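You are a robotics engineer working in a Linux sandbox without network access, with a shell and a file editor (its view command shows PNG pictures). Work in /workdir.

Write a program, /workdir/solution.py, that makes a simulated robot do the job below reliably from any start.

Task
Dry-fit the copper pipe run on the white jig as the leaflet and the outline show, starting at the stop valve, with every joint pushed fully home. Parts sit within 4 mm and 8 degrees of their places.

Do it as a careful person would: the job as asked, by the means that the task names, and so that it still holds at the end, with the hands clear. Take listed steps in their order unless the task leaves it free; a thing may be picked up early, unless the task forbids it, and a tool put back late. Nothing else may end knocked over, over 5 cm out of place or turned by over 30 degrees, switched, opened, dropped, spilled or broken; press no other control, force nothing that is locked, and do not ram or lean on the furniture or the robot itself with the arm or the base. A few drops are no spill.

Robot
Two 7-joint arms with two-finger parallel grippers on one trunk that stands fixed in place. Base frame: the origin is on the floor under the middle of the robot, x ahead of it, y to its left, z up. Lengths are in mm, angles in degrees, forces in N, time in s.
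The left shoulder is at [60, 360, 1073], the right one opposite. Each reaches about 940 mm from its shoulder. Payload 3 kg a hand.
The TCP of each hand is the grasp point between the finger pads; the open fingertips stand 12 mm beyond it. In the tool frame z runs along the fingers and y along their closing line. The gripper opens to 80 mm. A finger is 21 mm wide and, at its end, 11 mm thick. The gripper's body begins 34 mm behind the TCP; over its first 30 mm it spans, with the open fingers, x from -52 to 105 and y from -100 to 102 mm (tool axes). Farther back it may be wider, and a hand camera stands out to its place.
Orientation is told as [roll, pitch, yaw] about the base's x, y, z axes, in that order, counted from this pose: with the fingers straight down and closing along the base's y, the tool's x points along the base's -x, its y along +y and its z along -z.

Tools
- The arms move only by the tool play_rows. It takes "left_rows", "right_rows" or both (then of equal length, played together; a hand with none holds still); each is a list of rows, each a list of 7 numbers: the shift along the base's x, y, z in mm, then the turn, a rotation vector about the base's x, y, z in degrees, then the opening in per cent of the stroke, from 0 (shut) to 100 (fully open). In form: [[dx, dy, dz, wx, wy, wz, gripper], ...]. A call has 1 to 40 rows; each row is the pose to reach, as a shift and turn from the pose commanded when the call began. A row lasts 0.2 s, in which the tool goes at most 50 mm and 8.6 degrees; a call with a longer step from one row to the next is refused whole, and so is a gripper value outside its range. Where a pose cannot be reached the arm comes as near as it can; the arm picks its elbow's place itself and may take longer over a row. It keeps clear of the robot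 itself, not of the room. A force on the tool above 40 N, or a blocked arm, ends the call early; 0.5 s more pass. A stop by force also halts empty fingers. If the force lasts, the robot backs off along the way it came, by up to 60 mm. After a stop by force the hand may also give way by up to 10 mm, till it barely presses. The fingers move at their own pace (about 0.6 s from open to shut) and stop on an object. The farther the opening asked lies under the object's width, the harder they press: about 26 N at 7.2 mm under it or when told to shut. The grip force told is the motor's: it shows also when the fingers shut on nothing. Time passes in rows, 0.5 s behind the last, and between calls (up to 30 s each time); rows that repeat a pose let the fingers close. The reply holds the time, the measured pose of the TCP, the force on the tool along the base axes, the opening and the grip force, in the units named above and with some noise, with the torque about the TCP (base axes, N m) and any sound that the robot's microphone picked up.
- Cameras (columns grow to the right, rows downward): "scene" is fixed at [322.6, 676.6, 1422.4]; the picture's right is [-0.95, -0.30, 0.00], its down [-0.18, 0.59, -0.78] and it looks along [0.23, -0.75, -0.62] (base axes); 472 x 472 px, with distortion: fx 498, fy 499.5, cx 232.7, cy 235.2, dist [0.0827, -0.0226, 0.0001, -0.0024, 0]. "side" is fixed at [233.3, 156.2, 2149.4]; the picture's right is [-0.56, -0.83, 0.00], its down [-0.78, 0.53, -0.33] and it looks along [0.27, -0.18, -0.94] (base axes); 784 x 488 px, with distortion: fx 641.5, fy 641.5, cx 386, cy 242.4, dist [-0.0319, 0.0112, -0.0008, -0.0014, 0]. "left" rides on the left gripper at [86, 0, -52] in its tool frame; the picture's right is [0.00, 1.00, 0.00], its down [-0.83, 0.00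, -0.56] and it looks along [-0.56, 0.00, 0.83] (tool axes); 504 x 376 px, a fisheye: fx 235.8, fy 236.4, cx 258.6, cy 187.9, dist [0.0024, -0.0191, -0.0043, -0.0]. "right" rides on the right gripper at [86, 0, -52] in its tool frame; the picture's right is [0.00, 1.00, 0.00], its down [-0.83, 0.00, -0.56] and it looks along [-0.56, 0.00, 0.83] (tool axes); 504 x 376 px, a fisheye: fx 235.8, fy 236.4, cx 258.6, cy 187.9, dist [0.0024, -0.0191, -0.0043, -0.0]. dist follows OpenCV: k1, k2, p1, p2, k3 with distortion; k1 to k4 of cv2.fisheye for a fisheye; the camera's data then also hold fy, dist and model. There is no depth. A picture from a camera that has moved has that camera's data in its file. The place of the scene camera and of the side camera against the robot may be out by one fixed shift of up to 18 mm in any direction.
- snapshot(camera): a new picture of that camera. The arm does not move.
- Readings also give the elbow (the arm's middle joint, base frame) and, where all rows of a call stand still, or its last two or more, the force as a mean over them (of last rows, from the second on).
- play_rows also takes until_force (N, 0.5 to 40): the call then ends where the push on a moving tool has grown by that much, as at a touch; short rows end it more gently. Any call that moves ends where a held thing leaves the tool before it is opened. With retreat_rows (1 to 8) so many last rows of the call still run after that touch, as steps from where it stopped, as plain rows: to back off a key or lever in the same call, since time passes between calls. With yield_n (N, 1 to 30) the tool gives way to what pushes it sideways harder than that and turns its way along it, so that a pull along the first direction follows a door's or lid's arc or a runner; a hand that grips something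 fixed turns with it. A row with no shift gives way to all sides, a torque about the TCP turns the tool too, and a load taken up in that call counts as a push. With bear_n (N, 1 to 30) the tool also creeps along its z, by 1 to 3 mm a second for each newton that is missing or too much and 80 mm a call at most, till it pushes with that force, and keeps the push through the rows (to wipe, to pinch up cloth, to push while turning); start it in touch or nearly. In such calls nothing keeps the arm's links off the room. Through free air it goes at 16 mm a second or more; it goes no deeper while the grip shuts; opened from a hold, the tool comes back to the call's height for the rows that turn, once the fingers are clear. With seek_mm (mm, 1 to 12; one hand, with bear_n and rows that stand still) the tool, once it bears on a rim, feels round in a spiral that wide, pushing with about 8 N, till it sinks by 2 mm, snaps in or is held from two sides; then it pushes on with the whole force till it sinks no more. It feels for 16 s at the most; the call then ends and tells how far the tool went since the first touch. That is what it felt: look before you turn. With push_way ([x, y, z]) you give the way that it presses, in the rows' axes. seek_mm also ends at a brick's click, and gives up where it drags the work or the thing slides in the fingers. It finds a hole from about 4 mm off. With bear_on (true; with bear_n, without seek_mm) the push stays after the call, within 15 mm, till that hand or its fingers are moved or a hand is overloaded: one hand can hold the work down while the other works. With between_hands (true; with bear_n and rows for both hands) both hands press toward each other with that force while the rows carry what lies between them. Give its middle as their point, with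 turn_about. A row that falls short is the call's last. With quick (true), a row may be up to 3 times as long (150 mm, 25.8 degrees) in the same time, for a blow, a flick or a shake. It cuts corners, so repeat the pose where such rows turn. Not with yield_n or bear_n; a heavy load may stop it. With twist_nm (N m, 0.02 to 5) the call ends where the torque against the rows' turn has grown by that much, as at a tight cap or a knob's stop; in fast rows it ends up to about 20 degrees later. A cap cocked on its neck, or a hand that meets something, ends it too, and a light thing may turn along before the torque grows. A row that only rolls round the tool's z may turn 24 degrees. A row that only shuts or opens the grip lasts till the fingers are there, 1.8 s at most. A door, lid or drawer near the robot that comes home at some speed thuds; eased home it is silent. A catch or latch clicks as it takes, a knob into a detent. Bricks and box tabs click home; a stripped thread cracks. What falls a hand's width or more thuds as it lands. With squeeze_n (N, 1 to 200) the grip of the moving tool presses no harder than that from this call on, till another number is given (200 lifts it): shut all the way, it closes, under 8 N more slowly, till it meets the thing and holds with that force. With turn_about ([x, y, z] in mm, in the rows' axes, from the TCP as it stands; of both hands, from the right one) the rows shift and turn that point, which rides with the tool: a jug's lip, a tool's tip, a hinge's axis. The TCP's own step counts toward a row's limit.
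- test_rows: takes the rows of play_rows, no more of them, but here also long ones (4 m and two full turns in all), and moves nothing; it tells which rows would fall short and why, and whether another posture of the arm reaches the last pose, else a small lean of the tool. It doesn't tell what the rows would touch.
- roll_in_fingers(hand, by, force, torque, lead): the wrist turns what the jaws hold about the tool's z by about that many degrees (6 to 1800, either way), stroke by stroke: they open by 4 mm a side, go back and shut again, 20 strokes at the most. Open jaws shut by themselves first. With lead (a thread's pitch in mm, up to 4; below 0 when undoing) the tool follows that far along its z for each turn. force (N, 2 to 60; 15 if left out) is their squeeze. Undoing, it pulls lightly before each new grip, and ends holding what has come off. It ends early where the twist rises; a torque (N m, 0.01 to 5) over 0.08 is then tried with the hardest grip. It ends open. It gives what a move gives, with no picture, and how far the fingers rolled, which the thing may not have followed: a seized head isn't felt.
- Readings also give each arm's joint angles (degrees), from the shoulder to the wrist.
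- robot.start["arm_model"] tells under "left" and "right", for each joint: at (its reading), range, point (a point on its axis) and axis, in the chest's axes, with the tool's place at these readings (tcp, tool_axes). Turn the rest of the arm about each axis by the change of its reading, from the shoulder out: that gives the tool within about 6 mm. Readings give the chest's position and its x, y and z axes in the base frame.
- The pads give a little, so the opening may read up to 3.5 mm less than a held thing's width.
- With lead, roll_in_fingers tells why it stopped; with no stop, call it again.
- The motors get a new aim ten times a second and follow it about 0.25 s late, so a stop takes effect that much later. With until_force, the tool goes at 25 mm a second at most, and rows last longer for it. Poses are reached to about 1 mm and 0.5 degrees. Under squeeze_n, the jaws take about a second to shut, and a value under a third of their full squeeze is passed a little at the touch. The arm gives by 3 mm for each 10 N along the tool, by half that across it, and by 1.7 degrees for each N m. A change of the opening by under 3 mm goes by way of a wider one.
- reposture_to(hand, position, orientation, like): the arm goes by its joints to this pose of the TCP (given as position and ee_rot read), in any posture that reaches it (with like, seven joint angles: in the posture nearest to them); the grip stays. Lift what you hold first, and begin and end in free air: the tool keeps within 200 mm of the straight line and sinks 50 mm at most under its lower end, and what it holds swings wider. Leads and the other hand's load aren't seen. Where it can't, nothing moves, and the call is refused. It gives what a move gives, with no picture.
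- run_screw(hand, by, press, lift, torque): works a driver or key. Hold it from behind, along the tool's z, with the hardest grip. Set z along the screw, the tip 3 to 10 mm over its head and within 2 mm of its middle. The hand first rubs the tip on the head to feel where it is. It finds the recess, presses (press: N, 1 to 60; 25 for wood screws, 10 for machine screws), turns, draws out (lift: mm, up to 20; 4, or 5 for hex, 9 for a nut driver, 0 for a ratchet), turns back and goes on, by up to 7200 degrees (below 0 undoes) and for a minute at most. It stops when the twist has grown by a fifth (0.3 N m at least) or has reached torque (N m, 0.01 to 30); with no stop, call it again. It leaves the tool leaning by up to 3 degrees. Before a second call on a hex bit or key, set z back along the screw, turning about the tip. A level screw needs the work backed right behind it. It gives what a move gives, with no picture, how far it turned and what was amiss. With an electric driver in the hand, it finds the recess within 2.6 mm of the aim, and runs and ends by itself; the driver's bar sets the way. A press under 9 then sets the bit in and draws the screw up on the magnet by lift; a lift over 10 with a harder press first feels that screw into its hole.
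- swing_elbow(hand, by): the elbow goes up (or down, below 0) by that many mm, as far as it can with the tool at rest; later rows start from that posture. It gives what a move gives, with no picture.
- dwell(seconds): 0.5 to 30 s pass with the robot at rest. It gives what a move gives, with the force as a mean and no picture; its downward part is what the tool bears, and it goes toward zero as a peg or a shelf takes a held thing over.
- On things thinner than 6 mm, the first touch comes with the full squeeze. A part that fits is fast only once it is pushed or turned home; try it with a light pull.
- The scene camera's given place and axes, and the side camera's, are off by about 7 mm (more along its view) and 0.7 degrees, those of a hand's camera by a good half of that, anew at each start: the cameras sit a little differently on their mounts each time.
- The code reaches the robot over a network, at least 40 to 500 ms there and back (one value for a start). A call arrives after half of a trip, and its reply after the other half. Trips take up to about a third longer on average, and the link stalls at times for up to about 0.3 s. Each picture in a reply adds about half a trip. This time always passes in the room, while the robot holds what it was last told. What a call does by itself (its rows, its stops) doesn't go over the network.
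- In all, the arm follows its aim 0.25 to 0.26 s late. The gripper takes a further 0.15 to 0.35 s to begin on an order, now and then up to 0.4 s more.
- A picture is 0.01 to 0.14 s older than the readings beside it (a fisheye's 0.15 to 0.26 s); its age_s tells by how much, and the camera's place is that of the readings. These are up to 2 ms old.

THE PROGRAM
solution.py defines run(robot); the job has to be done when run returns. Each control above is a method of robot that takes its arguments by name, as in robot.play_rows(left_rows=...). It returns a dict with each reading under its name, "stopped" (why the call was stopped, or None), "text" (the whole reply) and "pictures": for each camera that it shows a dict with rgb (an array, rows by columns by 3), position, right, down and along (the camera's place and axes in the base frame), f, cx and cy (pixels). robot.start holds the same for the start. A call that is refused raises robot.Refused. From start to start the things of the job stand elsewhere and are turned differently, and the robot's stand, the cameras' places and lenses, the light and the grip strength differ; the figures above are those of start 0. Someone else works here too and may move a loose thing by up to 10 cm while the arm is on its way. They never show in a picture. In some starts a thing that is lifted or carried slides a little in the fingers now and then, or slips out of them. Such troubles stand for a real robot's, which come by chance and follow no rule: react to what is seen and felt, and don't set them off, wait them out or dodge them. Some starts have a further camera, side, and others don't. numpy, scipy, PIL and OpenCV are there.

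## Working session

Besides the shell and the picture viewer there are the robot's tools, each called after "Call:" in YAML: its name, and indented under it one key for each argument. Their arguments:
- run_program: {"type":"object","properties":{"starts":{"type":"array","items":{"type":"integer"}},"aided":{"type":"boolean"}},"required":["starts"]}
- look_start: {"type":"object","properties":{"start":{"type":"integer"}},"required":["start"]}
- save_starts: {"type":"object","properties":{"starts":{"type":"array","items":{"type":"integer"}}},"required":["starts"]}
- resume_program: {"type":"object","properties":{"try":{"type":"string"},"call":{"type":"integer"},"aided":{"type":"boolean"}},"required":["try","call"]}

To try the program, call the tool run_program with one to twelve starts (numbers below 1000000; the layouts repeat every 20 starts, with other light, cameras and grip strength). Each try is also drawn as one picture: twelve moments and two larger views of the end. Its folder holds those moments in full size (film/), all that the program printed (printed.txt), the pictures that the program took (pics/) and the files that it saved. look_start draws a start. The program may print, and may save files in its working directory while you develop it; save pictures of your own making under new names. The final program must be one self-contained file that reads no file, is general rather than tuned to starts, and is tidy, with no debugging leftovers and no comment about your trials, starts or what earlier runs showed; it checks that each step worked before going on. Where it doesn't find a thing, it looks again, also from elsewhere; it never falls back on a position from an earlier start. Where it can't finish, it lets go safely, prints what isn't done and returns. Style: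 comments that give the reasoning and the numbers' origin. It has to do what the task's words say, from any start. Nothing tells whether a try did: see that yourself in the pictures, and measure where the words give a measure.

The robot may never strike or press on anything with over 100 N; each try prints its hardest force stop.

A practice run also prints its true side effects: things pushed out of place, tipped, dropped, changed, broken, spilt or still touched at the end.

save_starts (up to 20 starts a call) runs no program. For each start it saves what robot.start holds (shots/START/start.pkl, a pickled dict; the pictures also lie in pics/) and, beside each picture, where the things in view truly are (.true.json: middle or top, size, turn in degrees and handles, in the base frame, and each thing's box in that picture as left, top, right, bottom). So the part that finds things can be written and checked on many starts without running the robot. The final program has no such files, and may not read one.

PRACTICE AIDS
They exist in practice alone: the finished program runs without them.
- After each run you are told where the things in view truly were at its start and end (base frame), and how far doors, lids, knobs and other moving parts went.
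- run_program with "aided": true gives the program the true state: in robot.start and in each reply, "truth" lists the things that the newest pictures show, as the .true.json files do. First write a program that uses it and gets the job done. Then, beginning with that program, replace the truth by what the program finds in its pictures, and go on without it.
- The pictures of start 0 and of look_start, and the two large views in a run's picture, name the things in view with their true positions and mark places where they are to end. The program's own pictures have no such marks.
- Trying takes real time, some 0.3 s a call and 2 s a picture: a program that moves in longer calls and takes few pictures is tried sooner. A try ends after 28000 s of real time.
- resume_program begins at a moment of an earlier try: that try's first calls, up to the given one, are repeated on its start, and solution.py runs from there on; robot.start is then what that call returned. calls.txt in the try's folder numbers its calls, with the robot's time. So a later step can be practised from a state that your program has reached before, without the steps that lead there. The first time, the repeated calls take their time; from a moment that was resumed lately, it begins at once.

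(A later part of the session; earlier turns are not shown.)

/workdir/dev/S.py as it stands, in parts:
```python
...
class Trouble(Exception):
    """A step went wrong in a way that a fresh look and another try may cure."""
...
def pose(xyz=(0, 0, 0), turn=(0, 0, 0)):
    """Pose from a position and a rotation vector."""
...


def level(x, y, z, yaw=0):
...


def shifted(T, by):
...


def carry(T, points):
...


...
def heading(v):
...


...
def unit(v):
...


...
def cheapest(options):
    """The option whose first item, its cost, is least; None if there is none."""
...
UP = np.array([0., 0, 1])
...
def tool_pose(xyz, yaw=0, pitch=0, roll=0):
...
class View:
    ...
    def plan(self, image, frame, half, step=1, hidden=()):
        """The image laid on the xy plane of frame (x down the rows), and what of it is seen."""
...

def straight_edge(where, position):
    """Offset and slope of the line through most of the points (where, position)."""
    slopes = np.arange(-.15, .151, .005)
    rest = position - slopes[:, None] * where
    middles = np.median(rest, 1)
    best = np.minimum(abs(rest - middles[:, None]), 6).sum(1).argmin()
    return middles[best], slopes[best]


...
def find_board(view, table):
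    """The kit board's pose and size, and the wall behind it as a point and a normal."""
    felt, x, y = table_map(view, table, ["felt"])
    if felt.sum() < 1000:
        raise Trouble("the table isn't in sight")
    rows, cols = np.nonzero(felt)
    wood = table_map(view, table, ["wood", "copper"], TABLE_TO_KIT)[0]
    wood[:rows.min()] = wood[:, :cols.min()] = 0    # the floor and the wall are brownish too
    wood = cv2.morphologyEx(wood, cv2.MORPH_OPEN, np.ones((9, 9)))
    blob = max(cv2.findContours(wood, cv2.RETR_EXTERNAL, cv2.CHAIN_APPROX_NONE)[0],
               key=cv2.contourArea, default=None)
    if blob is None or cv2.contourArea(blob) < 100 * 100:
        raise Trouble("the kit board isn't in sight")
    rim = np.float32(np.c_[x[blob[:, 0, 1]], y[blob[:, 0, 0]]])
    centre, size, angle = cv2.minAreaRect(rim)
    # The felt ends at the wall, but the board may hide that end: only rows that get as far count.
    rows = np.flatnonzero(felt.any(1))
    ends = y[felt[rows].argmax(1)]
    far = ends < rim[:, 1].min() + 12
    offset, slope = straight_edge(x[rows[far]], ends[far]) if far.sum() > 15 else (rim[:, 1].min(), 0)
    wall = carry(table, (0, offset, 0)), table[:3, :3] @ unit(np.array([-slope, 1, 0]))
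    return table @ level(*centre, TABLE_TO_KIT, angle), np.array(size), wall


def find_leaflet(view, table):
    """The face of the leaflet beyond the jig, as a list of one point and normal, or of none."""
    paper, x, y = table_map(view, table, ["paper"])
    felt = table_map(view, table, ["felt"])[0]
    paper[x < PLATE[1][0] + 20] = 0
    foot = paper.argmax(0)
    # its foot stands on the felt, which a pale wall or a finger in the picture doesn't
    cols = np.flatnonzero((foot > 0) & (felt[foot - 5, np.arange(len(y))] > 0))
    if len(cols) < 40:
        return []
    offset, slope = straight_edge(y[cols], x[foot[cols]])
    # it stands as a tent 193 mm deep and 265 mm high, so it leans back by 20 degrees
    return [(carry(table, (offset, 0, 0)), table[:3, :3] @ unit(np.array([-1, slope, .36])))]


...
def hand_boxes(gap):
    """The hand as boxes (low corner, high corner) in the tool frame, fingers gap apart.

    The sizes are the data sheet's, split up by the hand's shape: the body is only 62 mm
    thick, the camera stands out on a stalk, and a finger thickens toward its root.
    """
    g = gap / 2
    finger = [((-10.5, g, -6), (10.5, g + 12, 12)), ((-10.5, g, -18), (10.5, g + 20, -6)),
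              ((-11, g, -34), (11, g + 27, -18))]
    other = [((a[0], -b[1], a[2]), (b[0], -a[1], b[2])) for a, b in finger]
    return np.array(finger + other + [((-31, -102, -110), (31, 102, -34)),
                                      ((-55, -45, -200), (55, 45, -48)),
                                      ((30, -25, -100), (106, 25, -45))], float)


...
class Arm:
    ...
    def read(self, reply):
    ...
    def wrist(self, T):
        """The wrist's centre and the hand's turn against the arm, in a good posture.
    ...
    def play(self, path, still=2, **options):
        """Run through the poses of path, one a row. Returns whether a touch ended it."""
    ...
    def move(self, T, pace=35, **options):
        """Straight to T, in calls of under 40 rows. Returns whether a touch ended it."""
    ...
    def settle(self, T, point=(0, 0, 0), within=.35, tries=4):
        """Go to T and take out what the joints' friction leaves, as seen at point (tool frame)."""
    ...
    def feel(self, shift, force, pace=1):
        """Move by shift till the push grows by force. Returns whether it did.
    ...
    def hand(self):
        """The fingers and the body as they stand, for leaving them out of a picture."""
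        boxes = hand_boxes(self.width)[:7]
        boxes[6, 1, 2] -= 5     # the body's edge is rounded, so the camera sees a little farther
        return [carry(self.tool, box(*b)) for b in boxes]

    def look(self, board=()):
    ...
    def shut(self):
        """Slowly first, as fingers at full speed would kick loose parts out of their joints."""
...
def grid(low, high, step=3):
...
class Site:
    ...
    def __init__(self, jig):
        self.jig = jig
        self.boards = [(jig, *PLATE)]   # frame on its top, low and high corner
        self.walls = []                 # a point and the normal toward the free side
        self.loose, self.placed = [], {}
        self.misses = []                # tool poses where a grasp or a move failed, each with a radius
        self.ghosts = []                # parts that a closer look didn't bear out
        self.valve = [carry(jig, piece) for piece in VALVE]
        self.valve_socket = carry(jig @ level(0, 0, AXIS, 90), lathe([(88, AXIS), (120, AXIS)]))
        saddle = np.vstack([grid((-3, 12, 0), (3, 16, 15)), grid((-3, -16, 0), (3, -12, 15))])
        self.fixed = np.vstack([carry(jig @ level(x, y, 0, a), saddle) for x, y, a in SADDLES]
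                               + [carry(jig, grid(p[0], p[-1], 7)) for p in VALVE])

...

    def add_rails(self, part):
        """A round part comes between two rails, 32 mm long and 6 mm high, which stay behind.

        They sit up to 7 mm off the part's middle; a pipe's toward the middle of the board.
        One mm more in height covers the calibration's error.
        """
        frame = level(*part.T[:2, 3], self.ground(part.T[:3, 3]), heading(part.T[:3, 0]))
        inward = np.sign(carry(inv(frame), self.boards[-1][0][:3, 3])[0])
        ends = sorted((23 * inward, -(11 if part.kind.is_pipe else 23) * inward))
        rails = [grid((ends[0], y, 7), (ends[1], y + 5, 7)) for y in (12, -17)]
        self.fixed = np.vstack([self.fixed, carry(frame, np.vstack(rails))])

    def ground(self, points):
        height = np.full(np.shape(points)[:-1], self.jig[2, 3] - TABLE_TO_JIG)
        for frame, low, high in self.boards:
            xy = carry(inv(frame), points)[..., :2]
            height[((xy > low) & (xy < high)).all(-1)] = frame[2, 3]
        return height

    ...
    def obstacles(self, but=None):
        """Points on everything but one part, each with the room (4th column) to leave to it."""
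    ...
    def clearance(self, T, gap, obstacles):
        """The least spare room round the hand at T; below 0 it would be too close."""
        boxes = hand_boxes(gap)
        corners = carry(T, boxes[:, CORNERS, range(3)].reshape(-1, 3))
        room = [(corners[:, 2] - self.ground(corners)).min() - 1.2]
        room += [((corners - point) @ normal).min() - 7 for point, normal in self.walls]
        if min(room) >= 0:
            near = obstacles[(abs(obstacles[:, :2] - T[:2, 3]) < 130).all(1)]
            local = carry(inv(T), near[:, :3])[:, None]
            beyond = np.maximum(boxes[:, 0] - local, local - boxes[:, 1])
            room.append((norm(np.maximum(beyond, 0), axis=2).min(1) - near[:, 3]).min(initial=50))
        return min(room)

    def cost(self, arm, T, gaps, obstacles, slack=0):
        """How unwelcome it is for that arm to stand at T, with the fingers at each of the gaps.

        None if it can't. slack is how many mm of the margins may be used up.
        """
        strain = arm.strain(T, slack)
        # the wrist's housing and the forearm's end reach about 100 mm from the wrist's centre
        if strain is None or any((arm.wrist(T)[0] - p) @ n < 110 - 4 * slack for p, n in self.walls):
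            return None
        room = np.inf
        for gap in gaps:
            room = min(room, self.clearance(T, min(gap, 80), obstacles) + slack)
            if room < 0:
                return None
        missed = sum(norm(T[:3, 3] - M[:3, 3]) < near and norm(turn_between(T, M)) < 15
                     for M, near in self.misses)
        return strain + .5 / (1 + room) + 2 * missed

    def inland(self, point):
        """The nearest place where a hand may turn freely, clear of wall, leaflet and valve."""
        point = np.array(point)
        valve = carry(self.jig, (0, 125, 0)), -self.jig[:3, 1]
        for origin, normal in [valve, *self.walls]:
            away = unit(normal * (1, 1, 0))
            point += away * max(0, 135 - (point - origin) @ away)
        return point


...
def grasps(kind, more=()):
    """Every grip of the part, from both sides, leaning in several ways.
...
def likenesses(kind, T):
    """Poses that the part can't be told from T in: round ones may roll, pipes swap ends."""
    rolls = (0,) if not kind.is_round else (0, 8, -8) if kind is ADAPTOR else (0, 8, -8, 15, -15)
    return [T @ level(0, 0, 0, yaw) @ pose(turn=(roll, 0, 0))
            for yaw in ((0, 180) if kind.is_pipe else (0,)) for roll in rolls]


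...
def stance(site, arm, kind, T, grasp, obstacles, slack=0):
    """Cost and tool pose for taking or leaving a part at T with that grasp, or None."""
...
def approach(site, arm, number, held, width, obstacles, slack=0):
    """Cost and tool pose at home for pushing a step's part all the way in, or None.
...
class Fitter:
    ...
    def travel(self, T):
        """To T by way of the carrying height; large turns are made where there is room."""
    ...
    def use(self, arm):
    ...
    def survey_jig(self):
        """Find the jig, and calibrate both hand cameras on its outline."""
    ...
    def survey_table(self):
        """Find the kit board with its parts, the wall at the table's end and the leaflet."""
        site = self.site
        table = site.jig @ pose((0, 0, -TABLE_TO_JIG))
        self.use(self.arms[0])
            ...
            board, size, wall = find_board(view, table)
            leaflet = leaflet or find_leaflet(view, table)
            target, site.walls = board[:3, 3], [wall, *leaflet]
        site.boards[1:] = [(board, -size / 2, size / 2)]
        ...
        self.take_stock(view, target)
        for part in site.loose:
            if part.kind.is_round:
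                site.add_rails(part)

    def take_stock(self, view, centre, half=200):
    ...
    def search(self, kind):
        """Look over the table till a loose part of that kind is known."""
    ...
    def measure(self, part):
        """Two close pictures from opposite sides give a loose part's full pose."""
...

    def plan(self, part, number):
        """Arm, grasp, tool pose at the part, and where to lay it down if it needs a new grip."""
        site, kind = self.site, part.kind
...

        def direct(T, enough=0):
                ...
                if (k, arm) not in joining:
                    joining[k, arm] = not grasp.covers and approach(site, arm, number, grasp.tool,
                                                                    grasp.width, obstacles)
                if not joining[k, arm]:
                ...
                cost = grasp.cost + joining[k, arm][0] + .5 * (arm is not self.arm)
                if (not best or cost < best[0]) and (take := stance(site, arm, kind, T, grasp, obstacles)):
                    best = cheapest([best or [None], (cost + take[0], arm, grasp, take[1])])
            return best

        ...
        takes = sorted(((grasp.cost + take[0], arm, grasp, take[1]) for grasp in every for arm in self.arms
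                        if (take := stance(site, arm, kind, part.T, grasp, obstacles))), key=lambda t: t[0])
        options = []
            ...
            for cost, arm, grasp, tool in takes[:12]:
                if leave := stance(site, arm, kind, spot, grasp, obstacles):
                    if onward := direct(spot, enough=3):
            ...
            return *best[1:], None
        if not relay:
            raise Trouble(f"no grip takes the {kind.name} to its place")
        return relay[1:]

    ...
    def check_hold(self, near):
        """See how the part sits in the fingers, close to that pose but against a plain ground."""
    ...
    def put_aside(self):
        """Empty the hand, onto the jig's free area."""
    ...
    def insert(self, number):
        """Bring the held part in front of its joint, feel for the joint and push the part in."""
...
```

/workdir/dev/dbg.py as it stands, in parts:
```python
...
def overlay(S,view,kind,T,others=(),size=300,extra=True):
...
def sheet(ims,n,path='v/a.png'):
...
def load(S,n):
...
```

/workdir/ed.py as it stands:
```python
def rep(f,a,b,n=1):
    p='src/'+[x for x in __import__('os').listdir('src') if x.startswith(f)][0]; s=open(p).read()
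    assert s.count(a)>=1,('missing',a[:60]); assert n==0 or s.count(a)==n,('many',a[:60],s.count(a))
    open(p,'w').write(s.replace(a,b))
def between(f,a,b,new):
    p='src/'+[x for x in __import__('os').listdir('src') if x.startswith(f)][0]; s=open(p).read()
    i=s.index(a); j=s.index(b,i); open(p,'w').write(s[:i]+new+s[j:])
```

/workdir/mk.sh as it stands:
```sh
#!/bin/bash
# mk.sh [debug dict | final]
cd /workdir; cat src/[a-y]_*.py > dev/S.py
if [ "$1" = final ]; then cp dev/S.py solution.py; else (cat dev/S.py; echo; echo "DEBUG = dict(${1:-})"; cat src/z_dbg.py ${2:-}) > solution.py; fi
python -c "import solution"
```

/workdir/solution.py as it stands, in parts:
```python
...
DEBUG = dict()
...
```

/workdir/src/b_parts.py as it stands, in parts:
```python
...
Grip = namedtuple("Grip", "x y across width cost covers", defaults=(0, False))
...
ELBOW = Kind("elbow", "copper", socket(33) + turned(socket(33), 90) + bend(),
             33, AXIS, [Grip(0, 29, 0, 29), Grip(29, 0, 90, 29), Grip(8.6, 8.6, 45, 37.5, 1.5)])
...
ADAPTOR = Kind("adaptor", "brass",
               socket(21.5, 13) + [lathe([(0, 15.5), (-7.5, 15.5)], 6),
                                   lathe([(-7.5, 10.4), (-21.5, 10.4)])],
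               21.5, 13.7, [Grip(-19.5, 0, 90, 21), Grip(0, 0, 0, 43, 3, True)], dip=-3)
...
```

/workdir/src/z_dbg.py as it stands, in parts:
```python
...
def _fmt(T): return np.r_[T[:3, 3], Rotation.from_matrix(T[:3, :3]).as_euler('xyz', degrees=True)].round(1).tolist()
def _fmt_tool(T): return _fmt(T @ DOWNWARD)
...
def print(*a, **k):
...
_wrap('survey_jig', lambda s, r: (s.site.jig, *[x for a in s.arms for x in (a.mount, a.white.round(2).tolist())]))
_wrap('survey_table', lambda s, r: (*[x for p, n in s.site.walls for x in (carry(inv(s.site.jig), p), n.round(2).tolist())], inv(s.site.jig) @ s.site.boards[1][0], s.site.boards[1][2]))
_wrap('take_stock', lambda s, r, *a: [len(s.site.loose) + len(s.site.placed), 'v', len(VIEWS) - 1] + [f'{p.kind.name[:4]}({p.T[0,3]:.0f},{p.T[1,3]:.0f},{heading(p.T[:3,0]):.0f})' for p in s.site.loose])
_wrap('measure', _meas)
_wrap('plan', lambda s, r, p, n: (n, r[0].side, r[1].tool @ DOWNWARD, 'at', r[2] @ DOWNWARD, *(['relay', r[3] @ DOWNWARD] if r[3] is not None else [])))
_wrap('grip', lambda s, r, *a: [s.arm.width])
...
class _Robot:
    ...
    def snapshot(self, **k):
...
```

```bash
cd /workdir && cat > /tmp/t_wall.py <<'EOF'

def _run(self):
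    self.survey_jig(); self.survey_table(); site = self.site; arm = self.arms[0]; self.use(arm)
    p, n = site.walls[0]; top = site.jig[2, 3]
    x = site.jig[0, 3] - 20
    def touch(name, yaw, pitch, roll, d0, d1, gap=30):
        arm.opening = gap
        T = tool_pose((x, p[1] + d0, top + 120), yaw, pitch, roll)
        self.travel(shifted(T, (0, 25, 0))); arm.settle(T)
        hit = arm.feel((0, d1 - d0, 0), 3, pace=.7); arm.play([arm.aim])
        print(name, yaw, pitch, roll, hit, 'dist', round((arm.tool[:3, 3] - p) @ n, 1), 'jigY', carry(inv(site.jig), arm.tool[:3, 3]).round(1), arm.force)
        arm.move(shifted(arm.aim, (0, 40, 0)))
    for a in [('body', 0, 0, 0, 112, 60), ('body', 0, 0, -10, 105, 55), ('body', 0, 0, -20, 95, 45), ('body', 0, 0, -30, 85, 35), ('body', 180, 0, 20, 95, 45), ('body', 180, 0, 0, 112, 60), ('tip', 90, 45, 0, 40, -30, 10)]:
        try: touch(*a)
        except Trouble as e: print(a, e)
    ELBOW.grips = ELBOW.grips[2:]
    for part in [q for q in site.loose if q.kind is ELBOW]:
      try:
        self.measure(part); ob = site.obstacles(but=part)
        c, g, tool = cheapest((g.cost + t[0], g, t[1]) for g in grasps(ELBOW) if (t := stance(site, arm, ELBOW, part.T, g, ob)))
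        self.use(arm); arm.opening = 80; self.travel(tool @ pose((0, 0, -55))); arm.opening = 52
        arm.settle(tool @ pose((0, 0, -30))); print('blocked', arm.feel(tool[:3, 2] * 29, 7, pace=3)); arm.settle(tool); arm.shut(); print('width', arm.width, 'grasp', _fmt_tool(g.tool))
        site.loose.remove(part); self.held, self.grasp, self.width = part, inv(part.T) @ tool, arm.width + 2
        arm.move(shifted(arm.aim, 20 * UP), pace=8)
        self.check_hold(site.jig @ level(-90, -113, 60, 45) @ g.tool); print('width', arm.width)
        self.put_aside()
      except Trouble as e: print(e)
Fitter.run = _run
EOF
./mk.sh elbow=1 /tmp/t_wall.py
```

```text
(no output)
```

Call:
run_program:
  starts: [2]
  aided: true

```text
start 2: the program ran to its end; ended at 566 s after 262 calls; force stops 1, the hardest at 40 N; side effects: none; picture: runs/024_start2/film.png
truly, at the start (base frame, mm): medium copper pipe middle [707.0, -393.0, 765.0], turned -92.0 degrees; beaded copper tee middle [600.0, -272.0, 769.0], turned -92.0 degrees; medium copper pipe middle [711.0, -243.0, 765.0], turned -92.0 degrees; beaded copper tee middle [517.0, -269.0, 769.0], turned -92.0 degrees; short copper pipe middle [703.0, -542.0, 765.0], turned -92.0 degrees; beaded copper elbow middle [577.0, -389.0, 769.0], turned 89.0 degrees; long copper pipe middle [705.0, -492.0, 765.0], turned -92.0 degrees; copper stop end middle [593.0, -455.0, 769.0], turned -92.0 degrees; short copper pipe middle [710.0, -293.0, 765.0], turned -92.0 degrees; beaded copper elbow middle [514.0, -369.0, 769.0], turned -92.0 degrees; long copper pipe middle [709.0, -343.0, 765.0], turned -92.0 degrees; copper stop end middle [592.0, -521.0, 769.0], turned -92.0 degrees; short copper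 pipe middle [706.0, -442.0, 765.0], turned -92.0 degrees; brass tap adaptor middle [519.0, -453.0, 768.0], turned -92.0 degrees; thread cap middle [511.0, -519.0, 767.0], turned -92.0 degrees; pipe run leaflet middle [899.0, -92.0, 873.0], turned -92.0 degrees
truly, at the end (base frame, mm): medium copper pipe middle [707.0, -392.0, 765.0], turned -92.0 degrees; beaded copper tee middle [600.0, -272.0, 769.0], turned -92.0 degrees; medium copper pipe middle [711.0, -243.0, 765.0], turned -92.0 degrees; beaded copper tee middle [528.0, -296.0, 769.0], turned -89.0 degrees; short copper pipe middle [703.0, -542.0, 765.0], turned -92.0 degrees; beaded copper elbow middle [577.0, -389.0, 769.0], turned 89.0 degrees; long copper pipe middle [705.0, -492.0, 765.0], turned -92.0 degrees; copper stop end middle [593.0, -455.0, 769.0], turned -92.0 degrees; short copper pipe middle [710.0, -293.0, 765.0], turned -92.0 degrees; beaded copper elbow middle [515.0, -367.0, 769.0], turned -96.0 degrees; long copper pipe middle [709.0, -343.0, 765.0], turned -92.0 degrees; copper stop end middle [591.0, -521.0, 769.0], turned -92.0 degrees; short copper pipe middle [706.0, -442.0, 765.0], turned -92.0 degrees; brass tap adaptor middle [519.0, -453.0, 768.0], turned -92.0 degrees; thread cap middle [511.0, -519.0, 767.0], turned -92.0 degrees; copper kit board middle [619.0, -390.0, 750.0], turned -92.0 degrees
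body 0 0 0 True dist 90.5 jigY [ -18.9 -594.8  119.2] [-0.57  1.15 -0.13]
body 0 0 -10 True dist 76.7 jigY [ -19.6 -608.6  120.3] [-0.02  0.83 -0.2 ]
body 0 0 -20 True dist 66.6 jigY [ -20.9 -618.7  119.6] [-0.14  0.54  0.07]
body 0 0 -30 True dist 53.3 jigY [ -19.9 -632.   120.3] [-0.01  0.07  0.38]
body 180 0 20 True dist 66.6 jigY [ -21.9 -618.7  120.2] [0.16 0.46 0.13]
body 180 0 0 True dist 94.3 jigY [ -19.7 -591.   121.7] [-0.34  0.84  0.08]
tip 90 45 0 True dist 16.9 jigY [ -19.7 -668.4  120. ] [-0.06 -0.04  0.32]
blocked True
the right arm didn't get there: stopped in row 1 (right hand): the force on the tool passed its limit at 40 N (the readings are from after the stop); the commanded pose is now the measured one
TypeError('cannot unpack non-iterable NoneType object') []
time: 565.1
left_position: [389.5, 559.9, 1032.2]
left_ee_rot: [0.0, 0.1, 0.0]
left_force: [-0.7, 0.2, 0.4]
left_mean force: [-0.08, -0.32, -0.04]
left_ft_torque: [0.01, -0.01, -0.01]
left_width: 79.8
left_finger_force: 0.0
left_joint angles: [-35.7, -25.9, 4.4, 151.1, 2.3, 54.9, -33.1]
left_elbow:
```

```bash
cd /workdir && tail -12 runs/024_start2/trace.txt | cut -c1-250; python - <<'EOF'
import sys;sys.path.insert(0,'dev')
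from t1 import *
ims=[]
V,L=load(S,'024_start2'); es=[e for e in L if e['who']=='measure' and e['kind']=='elbow']
last={}
for e in es: last[tuple(e['views'])]=e
for vs,e in list(last.items())[:2]:
    for i in vs:
        v=V[i]; v.data['rgb']=np.uint8(255*(v.data['rgb']/255)**.6); ims.append(overlay(S,v,S.ELBOW,e['T'],size=400,extra=False))
sheet(ims,4)
EOF
```

```text
565s measure [5] elbow [585.3 -396.9 763.2 15.8 -20.7 88.8] 0.55 # 139 true [0.5 0.0 0.2] 89.00 26
565s PRINT TypeError('cannot unpack non-iterable NoneType object') []
565s PRINT time: 565.1
left_position: [389.5, 559.9, 1032.2]
left_ee_rot: [0.0, 0.1, 0.0]
left_force: [-0.7, 0.2, 0.4]
left_mean force: [-0.08, -0.32, -0.04]
left_ft_torque: [0.01, -0.01, -0.01]
left_width: 79.8
left_finger_force: 0.0
left_joint angles: [-35.7, -25.9, 4.4, 151.1, 2.3, 54.9, -33.1]
left_elbow: 
```

View /workdir/v/a.png

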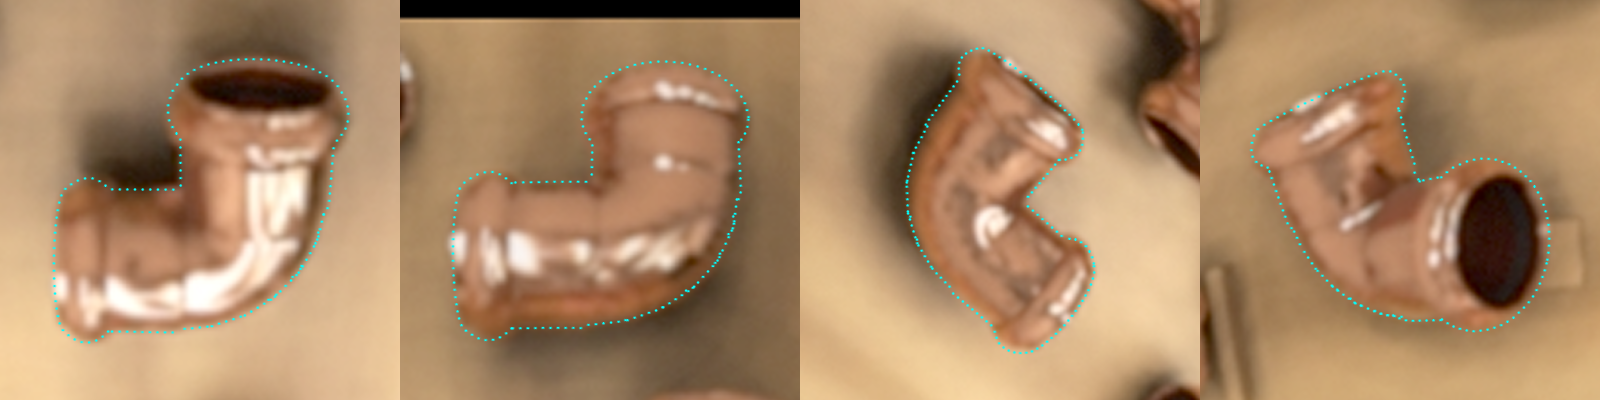

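```bash
cd /workdir && grep -n "measure\|take_stock\|PRINT" runs/024_start2/trace.txt | cut -c1-400 | head -20; tail -22 runs/024_start2/calls.txt | cut -c1-260; ls runs/024_start2/film runs/024_start2/pics | tail -30
```

```text
25:291s take_stock [10] 15 v 23 long(704,-493,-2) medi(712,-243,-1) shor(703,-543,177) shor(705,-443,178) medi(707,-393,-1) shor(710,-293,178) long(709,-343,-1) elbo(505,-360,-91) stop(590,-520,-6) tee(590,-271,-91) stop(593,-455,-89) elbo(588,-398,92) thre(511,-518,-4) tee(507,-270,-91) adap(519,-453,177)
28:326s PRINT body 0 0 0 True dist 90.50 jigY [-18.9 -594.8 119.2] [-0.6 1.2 -0.1]
29:350s PRINT body 0 0 -10 True dist 76.70 jigY [-19.6 -608.6 120.3] [-0.0 0.8 -0.2]
31:376s PRINT body 0 0 -20 True dist 66.60 jigY [-20.9 -618.7 119.6] [-0.1 0.5 0.1]
32:400s PRINT body 0 0 -30 True dist 53.30 jigY [-19.9 -632.0 120.3] [-0.0 0.1 0.4]
37:446s PRINT body 180 0 20 True dist 66.60 jigY [-21.9 -618.7 120.2] [0.2 0.5 0.1]
38:463s PRINT body 180 0 0 True dist 94.30 jigY [-19.7 -591.0 121.7] [-0.3 0.8 0.1]
40:495s PRINT tip 90 45 0 True dist 16.90 jigY [-19.7 -668.4 120.0] [-0.1 -0.0 0.3]
43:   measured 0.86 0.83
44:516s measure [5] elbow [504.6 -359.0 768.3 -0.0 0.0 -91.0] 0.52 # 133 true [0.4 -0.6 0.7] -92.00 0
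47:536s PRINT blocked True
48:546s PRINT the right arm didn't get there: stopped in row 1 (right hand): the force on the tool passed its limit at 40 N (the readings are from after the stop); the commanded pose is now the measured one
50:   measured 0.83 0.83
51:565s measure [5] elbow [585.3 -396.9 763.2 15.8 -20.7 88.8] 0.55 # 139 true [0.5 0.0 0.2] 89.00 26
52:565s PRINT TypeError('cannot unpack non-iterable NoneType object') []
53:565s PRINT time: 565.1
241 528.9 s reposture_to
242 530.5 s play_rows
243 532.0 s play_rows
244 533.5 s play_rows
245 536.4 s play_rows
246 537.8 s play_rows
247 539.5 s play_rows
248 541.0 s play_rows
249 542.5 s play_rows
250 544.1 s play_rows
251 546.3 s play_rows
252 548.5 s play_rows
253 550.8 s play_rows
254 552.8 s play_rows
255 554.5 s dwell
256 555.0 s snapshot
257 557.1 s play_rows
258 559.8 s play_rows
259 561.8 s reposture_to
260 563.3 s play_rows
261 565.1 s dwell
262 565.5 s snapshot
097_left.json
097_left.png
101_left.json
101_left.png
107_left.json
107_left.png
114_left.json
114_left.png
121_left.json
121_left.png
127_left.json
127_left.png
133_left.json
133_left.png
140_left.json
140_left.png
145_left.json
145_left.png
167_right.json
167_right.png
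176_right.json
176_right.png
276_right.json
276_right.png
281_right.json
281_right.png
301_right.json
301_right.png
308_right.json
308_right.png
```

View /workdir/runs/024_start2/film.png

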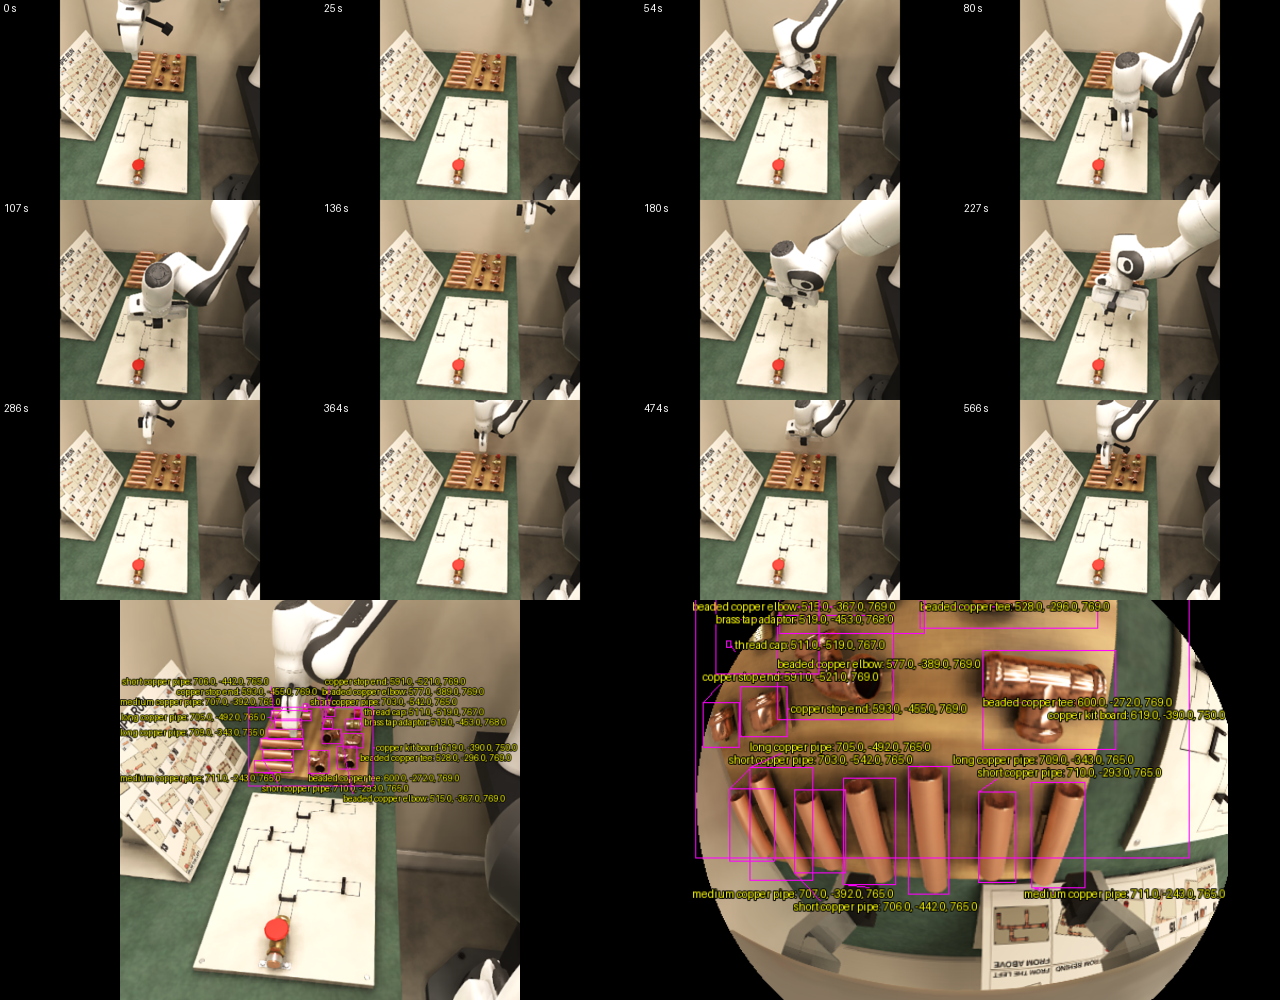

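```bash
cd /workdir && cat > /tmp/e.py <<'EOF'
import sys; sys.path.insert(0,'/workdir')
from ed import *
rep('e_','''    The sizes are the data sheet's, split up by the hand's shape: the body is only 62 mm
    thick, the camera stands out on a stalk, and a finger thickens toward its root.''','''    The sizes are the data sheet's, split up by the hand's shape: the body tapers and is only
    62 mm thick, the camera stands out on a stalk, and a finger thickens toward its root.''')
rep('e_','''[((-31, -102, -110), (31, 102, -34)),
''','''[((-31, -97, -110), (31, 97, -34)),
                                      ((-31, -103, -110), (31, 103, -66)),
''')
rep('e_','''        boxes[6, 1, 2] -= 5     # the body's edge is rounded, so the camera sees a little farther''','''        boxes[6, 1, 2] -= 5     # the body's edge is rounded, so the camera sees a little farther''')
rep('d_','''    wall = carry(table, (0, offset, 0)), table[:3, :3] @ unit(np.array([-slope, 1, 0]))''','''    wall = Wall(carry(table, (0, offset - TABLE_TO_WALL, 0)), table[:3, :3] @ unit(np.array([-slope, 1, 0])))''')
rep('d_','''def straight_edge(where, position):''','''# An upright or leaning face: a point on it, the normal toward the free side, and the least y it has.
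Wall = namedtuple("Wall", "point normal end", defaults=(-np.inf,))
TABLE_TO_WALL = 10  # the gap at the table's end, found by touch


def straight_edge(where, position):''')
rep('d_','''    """The kit board's pose and size, and the wall behind it as a point and a normal."""''','''    """The kit board's pose and size, and the wall behind it."""''')
rep('d_','''    """The face of the leaflet beyond the jig, as a list of one point and normal, or of none."""''','''    """The face of the leaflet beyond the jig, as a list of one wall, or of none."""''')
rep('d_','''    # it stands as a tent 193 mm deep and 265 mm high, so it leans back by 20 degrees
    return [(carry(table, (offset, 0, 0)), table[:3, :3] @ unit(np.array([-1, slope, .36])))]''','''    # It has ended where felt is seen behind the line of its foot.
    bare = y[(felt * (x[:, None] > offset + slope * y + 8)).sum(0) > 5]
    end = bare[bare < np.median(y[cols])].max(initial=y[0])
    # it stands as a tent 193 mm deep and 265 mm high, so it leans back by 20 degrees
    return [Wall(carry(table, (offset, 0, 0)), table[:3, :3] @ unit(np.array([-1, slope, .36])),
                 carry(table, (offset, end, 0))[1])]''')
rep('f_','''        self.walls = []                 # a point and the normal toward the free side''','''        self.walls = []''')
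rep('f_','''        room += [((corners - point) @ normal).min() - 7 for point, normal in self.walls]''','''        room += [((corners - point) @ normal).min() - 6 for point, normal, end in self.walls
                 if T[1, 3] > end - 130]''')
rep('f_','''        if strain is None or any((arm.wrist(T)[0] - p) @ n < 110 - 4 * slack for p, n in self.walls):''','''        if strain is None or any((arm.wrist(T)[0] - w.point) @ w.normal < 120 - 4 * slack for w in self.walls):''')
rep('f_','''        valve = carry(self.jig, (0, 125, 0)), -self.jig[:3, 1]
        for origin, normal in [valve, *self.walls]:
            away = unit(normal * (1, 1, 0))
            point += away * max(0, 135 - (point - origin) @ away)''','''        for wall in [Wall(carry(self.jig, (0, 130, 0)), -self.jig[:3, 1]), *self.walls]:
            away = unit(wall.normal * (1, 1, 0))
            point += away * max(0, 140 - (point - wall.point) @ away)''')
between('f_','    def add_rails(self, part):','    def ground(','''    def add_rails(self):
        """Round parts come between two rails, 32 mm long and 6 mm high, which stay behind.

        The rails all run as the pipes lie. They sit up to 7 mm off the part's middle, a pipe's
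        toward the middle of the board. One mm more in height covers the calibration's error.
        """
        ways = [p.T[:3, 0] for p in self.loose if p.kind.is_pipe]
        way = max(ways, key=lambda w: sum(abs(w @ other) for other in ways), default=self.jig[:3, 0])
        for part in (p for p in self.loose if p.kind.is_round):
            frame = level(*part.T[:2, 3], self.ground(part.T[:3, 3]), heading(way))
            inward = np.sign(carry(inv(frame), self.boards[-1][0][:3, 3])[0])
            ends = sorted((23 * inward, -(11 if part.kind.is_pipe else 23) * inward))
            rails = [grid((ends[0], y, 7), (ends[1], y + 5, 7)) for y in (12, -17)]
            self.fixed = np.vstack([self.fixed, carry(frame, np.vstack(rails))])

''')
rep('h_','''        for part in site.loose:
            if part.kind.is_round:
                site.add_rails(part)
''','''        site.add_rails()
''')
rep('h_','''            leaflet = leaflet or find_leaflet(view, table)
            target, site.walls = board[:3, 3], [wall, *leaflet]''','''            leaflet += find_leaflet(view, table)
            # the first view shows more of the leaflet's foot, the second its end
            ends = [found.end for found in leaflet]
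            target, site.walls = board[:3, 3], [wall, *(found._replace(end=max(ends)) for found in leaflet[:1])]''')
rep('g_','''(0, 8, -8) if kind is ADAPTOR else (0, 8, -8, 15, -15)''','''(0, 8, -8) if kind is ADAPTOR else (0, 7, -7, 11.5, -11.5, 16, -16)''')
rep('z_','''for p, n in s.site.walls for x in (carry(inv(s.site.jig), p), n.round(2).tolist())]''','''for p, n, e in s.site.walls for x in (carry(inv(s.site.jig), p), n.round(2).tolist(), e - s.site.jig[1, 3])]''')
rep('h_','''    def plan(self, part, number):
        """Arm, grasp, tool pose at the part, and where to lay it down if it needs a new grip."""''','''    def plan(self, part, number, slack=0):
        """Arm, grasp, tool pose at the part, and where to lay it down if it needs a new grip."""''')
rep('h_','''approach(site, arm, number, grasp.tool,
                                                                    grasp.width, obstacles)''','''approach(site, arm, number, grasp.tool,
                                                                    grasp.width, obstacles, min(slack, 1))''')
rep('h_','''(take := stance(site, arm, kind, T, grasp, obstacles)):
                    best''','''(take := stance(site, arm, kind, T, grasp, obstacles, slack)):
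                    best''')
rep('h_','''if (take := stance(site, arm, kind, part.T, grasp, obstacles))), key''','''if (take := stance(site, arm, kind, part.T, grasp, obstacles, slack))), key''')
rep('h_','''                if leave := stance(site, arm, kind, spot, grasp, obstacles):''','''                if leave := stance(site, arm, kind, spot, grasp, obstacles, slack):''')
rep('h_','''        if not relay:
            raise Trouble(f"no grip takes the {kind.name} to its place")
        return relay[1:]''','''        if relay:
            return relay[1:]
        if slack < 2:   # in a tight spot the margins may shrink, as the fingers go down by feel
            return self.plan(part, number, slack + 1)
        raise Trouble(f"no grip takes the {kind.name} to its place")''')
rep('z_','''lambda s, r, p, n: (n, r[0].side''','''lambda s, r, p, n, sl=0: (n, sl, r[0].side''')
EOF
python /tmp/e.py; ./mk.sh; python - <<'EOF'
import sys;sys.path.insert(0,'dev')
from t1 import *
for run in ('021_start3','021_start4','021_start8','021_start18','021_start19','024_start2','016_start0'):
    V,L=load(S,run); t=open(f'runs/{run}/trace.txt').read()
    i=int(re.search(r"take_stock \S+ \d+ v (\d+)",t).group(1))
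    jig=[e for e in L if e['who']=='cal'][0]['r'][0]; table=jig@S.pose((0,0,-12))
    print(run,[[(round(w.point[0]-jig[0,3]),w.normal.round(2).tolist(),round(w.end-jig[1,3])) for w in S.find_leaflet(V[j],table)] for j in (i-1,i)], S.find_board(V[i],table)[1].round(), S.find_board(V[i],table)[2].point[1]-jig[1,3])
EOF
cat > /tmp/t_grip.py <<'EOF'

def _run(self):
    self.survey_jig(); self.survey_table(); site = self.site; arm = self.arms[0]; self.use(arm)
    DEBUG['calls'] = 1
    part = max((q for q in site.loose if q.kind is ELBOW), key=lambda q: -q.T[0, 3])
    for grip in (Grip(8.6, 8.6, 45, 37.5), Grip(10.5, 0, 0, 45), Grip(8.6, 8.6, 45, 37.5)):
      try:
        ELBOW.grips = [grip]
        self.measure(part); ob = site.obstacles(but=part)
        c, g, tool = cheapest((g.cost + t[0], g, t[1]) for g in grasps(ELBOW) if (t := stance(site, arm, ELBOW, part.T, g, ob)))
        self.use(arm); arm.opening = 80; self.travel(tool @ pose((0, 0, -55))); arm.opening = 62
        print('grasp', grip, _fmt_tool(g.tool), _fmt_tool(tool))
        arm.settle(tool @ pose((0, 0, -30))); b = arm.feel(tool[:3, 2] * 29, 7, pace=3); print('blocked', b, _fmt(inv(tool) @ arm.tool)); arm.look()
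        if b:
            arm.move(tool @ pose((0, 0, -40))); continue
        arm.settle(tool); arm.shut(); print('width', arm.width); arm.look()
        site.loose.remove(part); self.held, self.grasp, self.width = part, inv(part.T) @ tool, arm.width + 2
        arm.move(shifted(arm.aim, 20 * UP), pace=8)
        self.check_hold(site.jig @ level(-90, -113, 60, 45) @ g.tool); print('width', arm.width)
        self.put_aside()
      except Trouble as e: print(e)
Fitter.run = _run
EOF
./mk.sh elbow=1 /tmp/t_grip.py
```

```text
021_start3 [[(168, [-0.94, -0.04, 0.34], -510)], [(171, [-0.94, -0.03, 0.34], -496)]] [309. 338.] -694.6249877358122
021_start4 [[(195, [-0.94, -0.03, 0.34], -542)], [(196, [-0.94, -0.03, 0.34], -458)]] [337. 309.] -695.9998833634817
021_start8 [[(170, [-0.94, 0.01, 0.34], -414)], [(170, [-0.94, 0.01, 0.34], -380)]] [307. 336.] -696.6796916705486
021_start18 [[(190, [-0.94, 0.01, 0.34], -392)], [(189, [-0.94, 0.02, 0.34], -334)]] [307. 337.] -695.9995636146958
021_start19 [[(211, [-0.94, 0.09, 0.34], -356)], [(209, [-0.94, 0.09, 0.34], -312)]] [337. 307.] -697.9998417271279
024_start2 [[(199, [-0.94, 0.04, 0.34], -422)], [(198, [-0.94, 0.04, 0.34], -382)]] [336. 309.] -695.204999730793
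016_start0 [[(215, [-0.94, 0.08, 0.34], -506)], [(215, [-0.94, 0.08, 0.34], -492)]] [336. 306.] -695.9992648911443
```

Call:
run_program:
  starts: [22]
  aided: true

```text
start 22: the program ran to its end; ended at 498 s after 264 calls; force stops 0; side effects: none; picture: runs/025_start22/film.png
truly, at the start (base frame, mm): medium copper pipe middle [707.0, -393.0, 765.0], turned -92.0 degrees; beaded copper tee middle [600.0, -272.0, 769.0], turned -92.0 degrees; medium copper pipe middle [711.0, -243.0, 765.0], turned -92.0 degrees; beaded copper tee middle [517.0, -269.0, 769.0], turned -92.0 degrees; short copper pipe middle [703.0, -542.0, 765.0], turned -92.0 degrees; beaded copper elbow middle [577.0, -389.0, 769.0], turned 89.0 degrees; long copper pipe middle [705.0, -492.0, 765.0], turned -92.0 degrees; copper stop end middle [593.0, -455.0, 769.0], turned -92.0 degrees; short copper pipe middle [710.0, -293.0, 765.0], turned -92.0 degrees; beaded copper elbow middle [514.0, -369.0, 769.0], turned -92.0 degrees; long copper pipe middle [709.0, -343.0, 765.0], turned -92.0 degrees; copper stop end middle [592.0, -521.0, 769.0], turned -92.0 degrees; short copper pipe middle [706.0, -442.0, 765.0], turned -92.0 degrees; brass tap adaptor middle [519.0, -453.0, 768.0], turned -92.0 degrees; thread cap middle [511.0, -519.0, 767.0], turned -92.0 degrees; copper kit board middle [619.0, -390.0, 750.0], turned -92.0 degrees
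truly, at the end (base frame, mm): medium copper pipe middle [707.0, -393.0, 765.0], turned -92.0 degrees; beaded copper tee middle [600.0, -272.0, 769.0], turned -92.0 degrees; medium copper pipe middle [711.0, -243.0, 765.0], turned -92.0 degrees; beaded copper tee middle [517.0, -269.0, 769.0], turned -92.0 degrees; short copper pipe middle [703.0, -542.0, 765.0], turned -92.0 degrees; beaded copper elbow middle [582.0, -389.0, 769.0], turned 90.0 degrees; long copper pipe middle [705.0, -492.0, 765.0], turned -92.0 degrees; copper stop end middle [593.0, -455.0, 769.0], turned -92.0 degrees; short copper pipe middle [710.0, -293.0, 765.0], turned -92.0 degrees; beaded copper elbow middle [530.0, 3.0, 766.0], turned -1.0 degrees; long copper pipe middle [709.0, -343.0, 765.0], turned -92.0 degrees; copper stop end middle [592.0, -521.0, 769.0], turned -92.0 degrees; short copper pipe middle [706.0, -442.0, 765.0], turned -92.0 degrees; brass tap adaptor middle [519.0, -453.0, 768.0], turned -92.0 degrees; thread cap middle [511.0, -519.0, 767.0], turned -92.0 degrees; pipe run leaflet middle [899.0, -92.0, 873.0], turned -92.0 degrees
grasp Grip(x=8.6, y=8.6, across=45, width=37.5, cost=0, covers=False) [8.6, 8.6, 6.5, 0.0, 0.0, 135.0] [513.2, -368.4, 775.3, -0.0, -0.0, 44.0]
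blocked False [0.5, -0.6, -0.7, 0.2, 0.1, 0.1]
width 35.7
width 35.7
grasp Grip(x=10.5, y=0, across=0, width=45, cost=0, covers=False) [10.5, -0.0, 3.4, 0.0, -0.0, 90.0] [530.2, -4.8, 769.9, 0.0, 0.0, 90.8]
blocked False [0.1, -0.0, -1.4, -0.1, 0.2, -0.0]
width 43.0
The elbow has slid by 4 mm in the fingers.
width 42.8
grasp Grip(x=8.6, y=8.6, across=45, width=37.5, cost=0, covers=False) [9.2, 9.2, 6.4, 8.0, -0.0, 135.0] [525.8, 0.4, 772.4, -9.3, 1.6, 125.7]
blocked False [-0.2, -0.5, -0.9, 0.1, -0.2, 0.1]
width 36.0
width 36.0
```

```bash
cd /workdir && grep -v "^      \.\|   elbow" runs/025_start22/trace.txt | tail -22 | cut -c1-220; cat > solution.py <<'EOF'
def run(robot):
    s = robot.start
    print(s["right_position"], s["right_ee_rot"], s["right_width"], s["right_force"], s["right_ft_torque"], s["stopped"])
    robot.snapshot(camera="right")
EOF
```

```text
   fair 0.84
   tight [-1.6 1.1 -0.4 -0.3 -0.3 0.2]
341s PRINT width 35.70
   measured 0.82 0.89
368s measure [2] elbow [519.7 -4.9 766.6 -0.0 0.0 0.8] 0.52 # 145 true [1.2 0.6 -0.5] -1.00 11
377s PRINT grasp Grip(x=10.5, y=0, across=0, width=45, cost=0, covers=False) [10.5, -0.0, 3.4, 0.0, -0.0, 90.0] [530.2, -4.8, 769.9, 0.0, 0.0, 90.8]
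387s PRINT blocked False [0.1, -0.0, -1.4, -0.1, 0.2, -0.0]
397s PRINT width 43.00
   hold 0.51 3.94 [-1.8 0.6 2.4 1.5 -7.7 -2.8] # 146 true [-0.2 1.1 0.1] 12
   fair 0.37
407s PRINT The elbow has slid by 4 mm in the fingers.
   tight [-3.7 0.8 4.3 3.4 -11.1 -2.6]
407s PRINT width 42.80
   measured 0.82 0.82
439s measure [3] elbow [517.3 -6.0 762.4 11.3 -13.3 -10.4] 0.51 # 157 true [0.6 -0.4 -0.2] -11.00 24
446s PRINT grasp Grip(x=8.6, y=8.6, across=45, width=37.5, cost=0, covers=False) [9.2, 9.2, 6.4, 8.0, -0.0, 135.0] [525.8, 0.4, 772.4, -9.3, 1.6, 125.7]
457s PRINT blocked False [-0.2, -0.5, -0.9, 0.1, -0.2, 0.1]
470s PRINT width 36.00
   hold 0.70 4.90 [-1.8 0.8 2.1 0.2 -8.0 -3.7] # 158 true [1.1 0.9 0.2] 7
   fair 0.71
   tight [-0.5 1.1 -0.1 0.0 -0.2 -0.1]
481s PRINT width 36.00
```

Call:
resume_program:
  try: "024_start2"
  call: 245

```text
start 2: the program ran to its end; ended at 528 s after 1 calls; force stops 0; side effects: none; picture: runs/026_start2/film.png
truly, at the start (base frame, mm): medium copper pipe middle [707.0, -393.0, 765.0], turned -92.0 degrees; beaded copper tee middle [600.0, -272.0, 769.0], turned -92.0 degrees; medium copper pipe middle [711.0, -243.0, 765.0], turned -92.0 degrees; beaded copper tee middle [517.0, -269.0, 769.0], turned -92.0 degrees; short copper pipe middle [703.0, -542.0, 765.0], turned -92.0 degrees; beaded copper elbow middle [577.0, -389.0, 769.0], turned 89.0 degrees; long copper pipe middle [705.0, -492.0, 765.0], turned -92.0 degrees; copper stop end middle [593.0, -455.0, 769.0], turned -92.0 degrees; short copper pipe middle [710.0, -293.0, 765.0], turned -92.0 degrees; beaded copper elbow middle [514.0, -369.0, 769.0], turned -92.0 degrees; long copper pipe middle [709.0, -343.0, 765.0], turned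 -92.0 degrees; copper stop end middle [592.0, -521.0, 769.0], turned -92.0 degrees; short copper pipe middle [706.0, -442.0, 765.0], turned -92.0 degrees; brass tap adaptor middle [519.0, -453.0, 768.0], turned -92.0 degrees; thread cap middle [511.0, -519.0, 767.0], turned -92.0 degrees; pipe run leaflet middle [899.0, -92.0, 873.0], turned -92.0 degrees
truly, at the end (base frame, mm): medium copper pipe middle [707.0, -393.0, 765.0], turned -92.0 degrees; beaded copper tee middle [600.0, -272.0, 769.0], turned -92.0 degrees; medium copper pipe middle [711.0, -243.0, 765.0], turned -92.0 degrees; beaded copper tee middle [508.0, -298.0, 769.0], turned -93.0 degrees; short copper pipe middle [703.0, -542.0, 765.0], turned -92.0 degrees; beaded copper elbow middle [577.0, -389.0, 769.0], turned 89.0 degrees; long copper pipe middle [705.0, -492.0, 765.0], turned -92.0 degrees; copper stop end middle [593.0, -455.0, 769.0], turned -92.0 degrees; short copper pipe middle [710.0, -293.0, 765.0], turned -92.0 degrees; beaded copper elbow middle [514.0, -369.0, 769.0], turned -92.0 degrees; long copper pipe middle [709.0, -343.0, 765.0], turned -92.0 degrees; copper stop end middle [592.0, -521.0, 769.0], turned -92.0 degrees; short copper pipe middle [706.0, -442.0, 765.0], turned -92.0 degrees; brass tap adaptor middle [519.0, -453.0, 768.0], turned -92.0 degrees; thread cap middle [511.0, -519.0, 767.0], turned -92.0 degrees; copper kit board middle [619.0, -390.0, 750.0], turned -92.0 degrees
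[513.3, -366.7, 777.9] [0.2, 0.0, 44.3] 52.0 [-0.9, -1.1, -0.3] [0.01, -0.01, 0.02] stopped in row 11 (right hand): the force on the tool changed by as much as was asked; the commanded pose now lies on the row's line, as far along as the tool got
```

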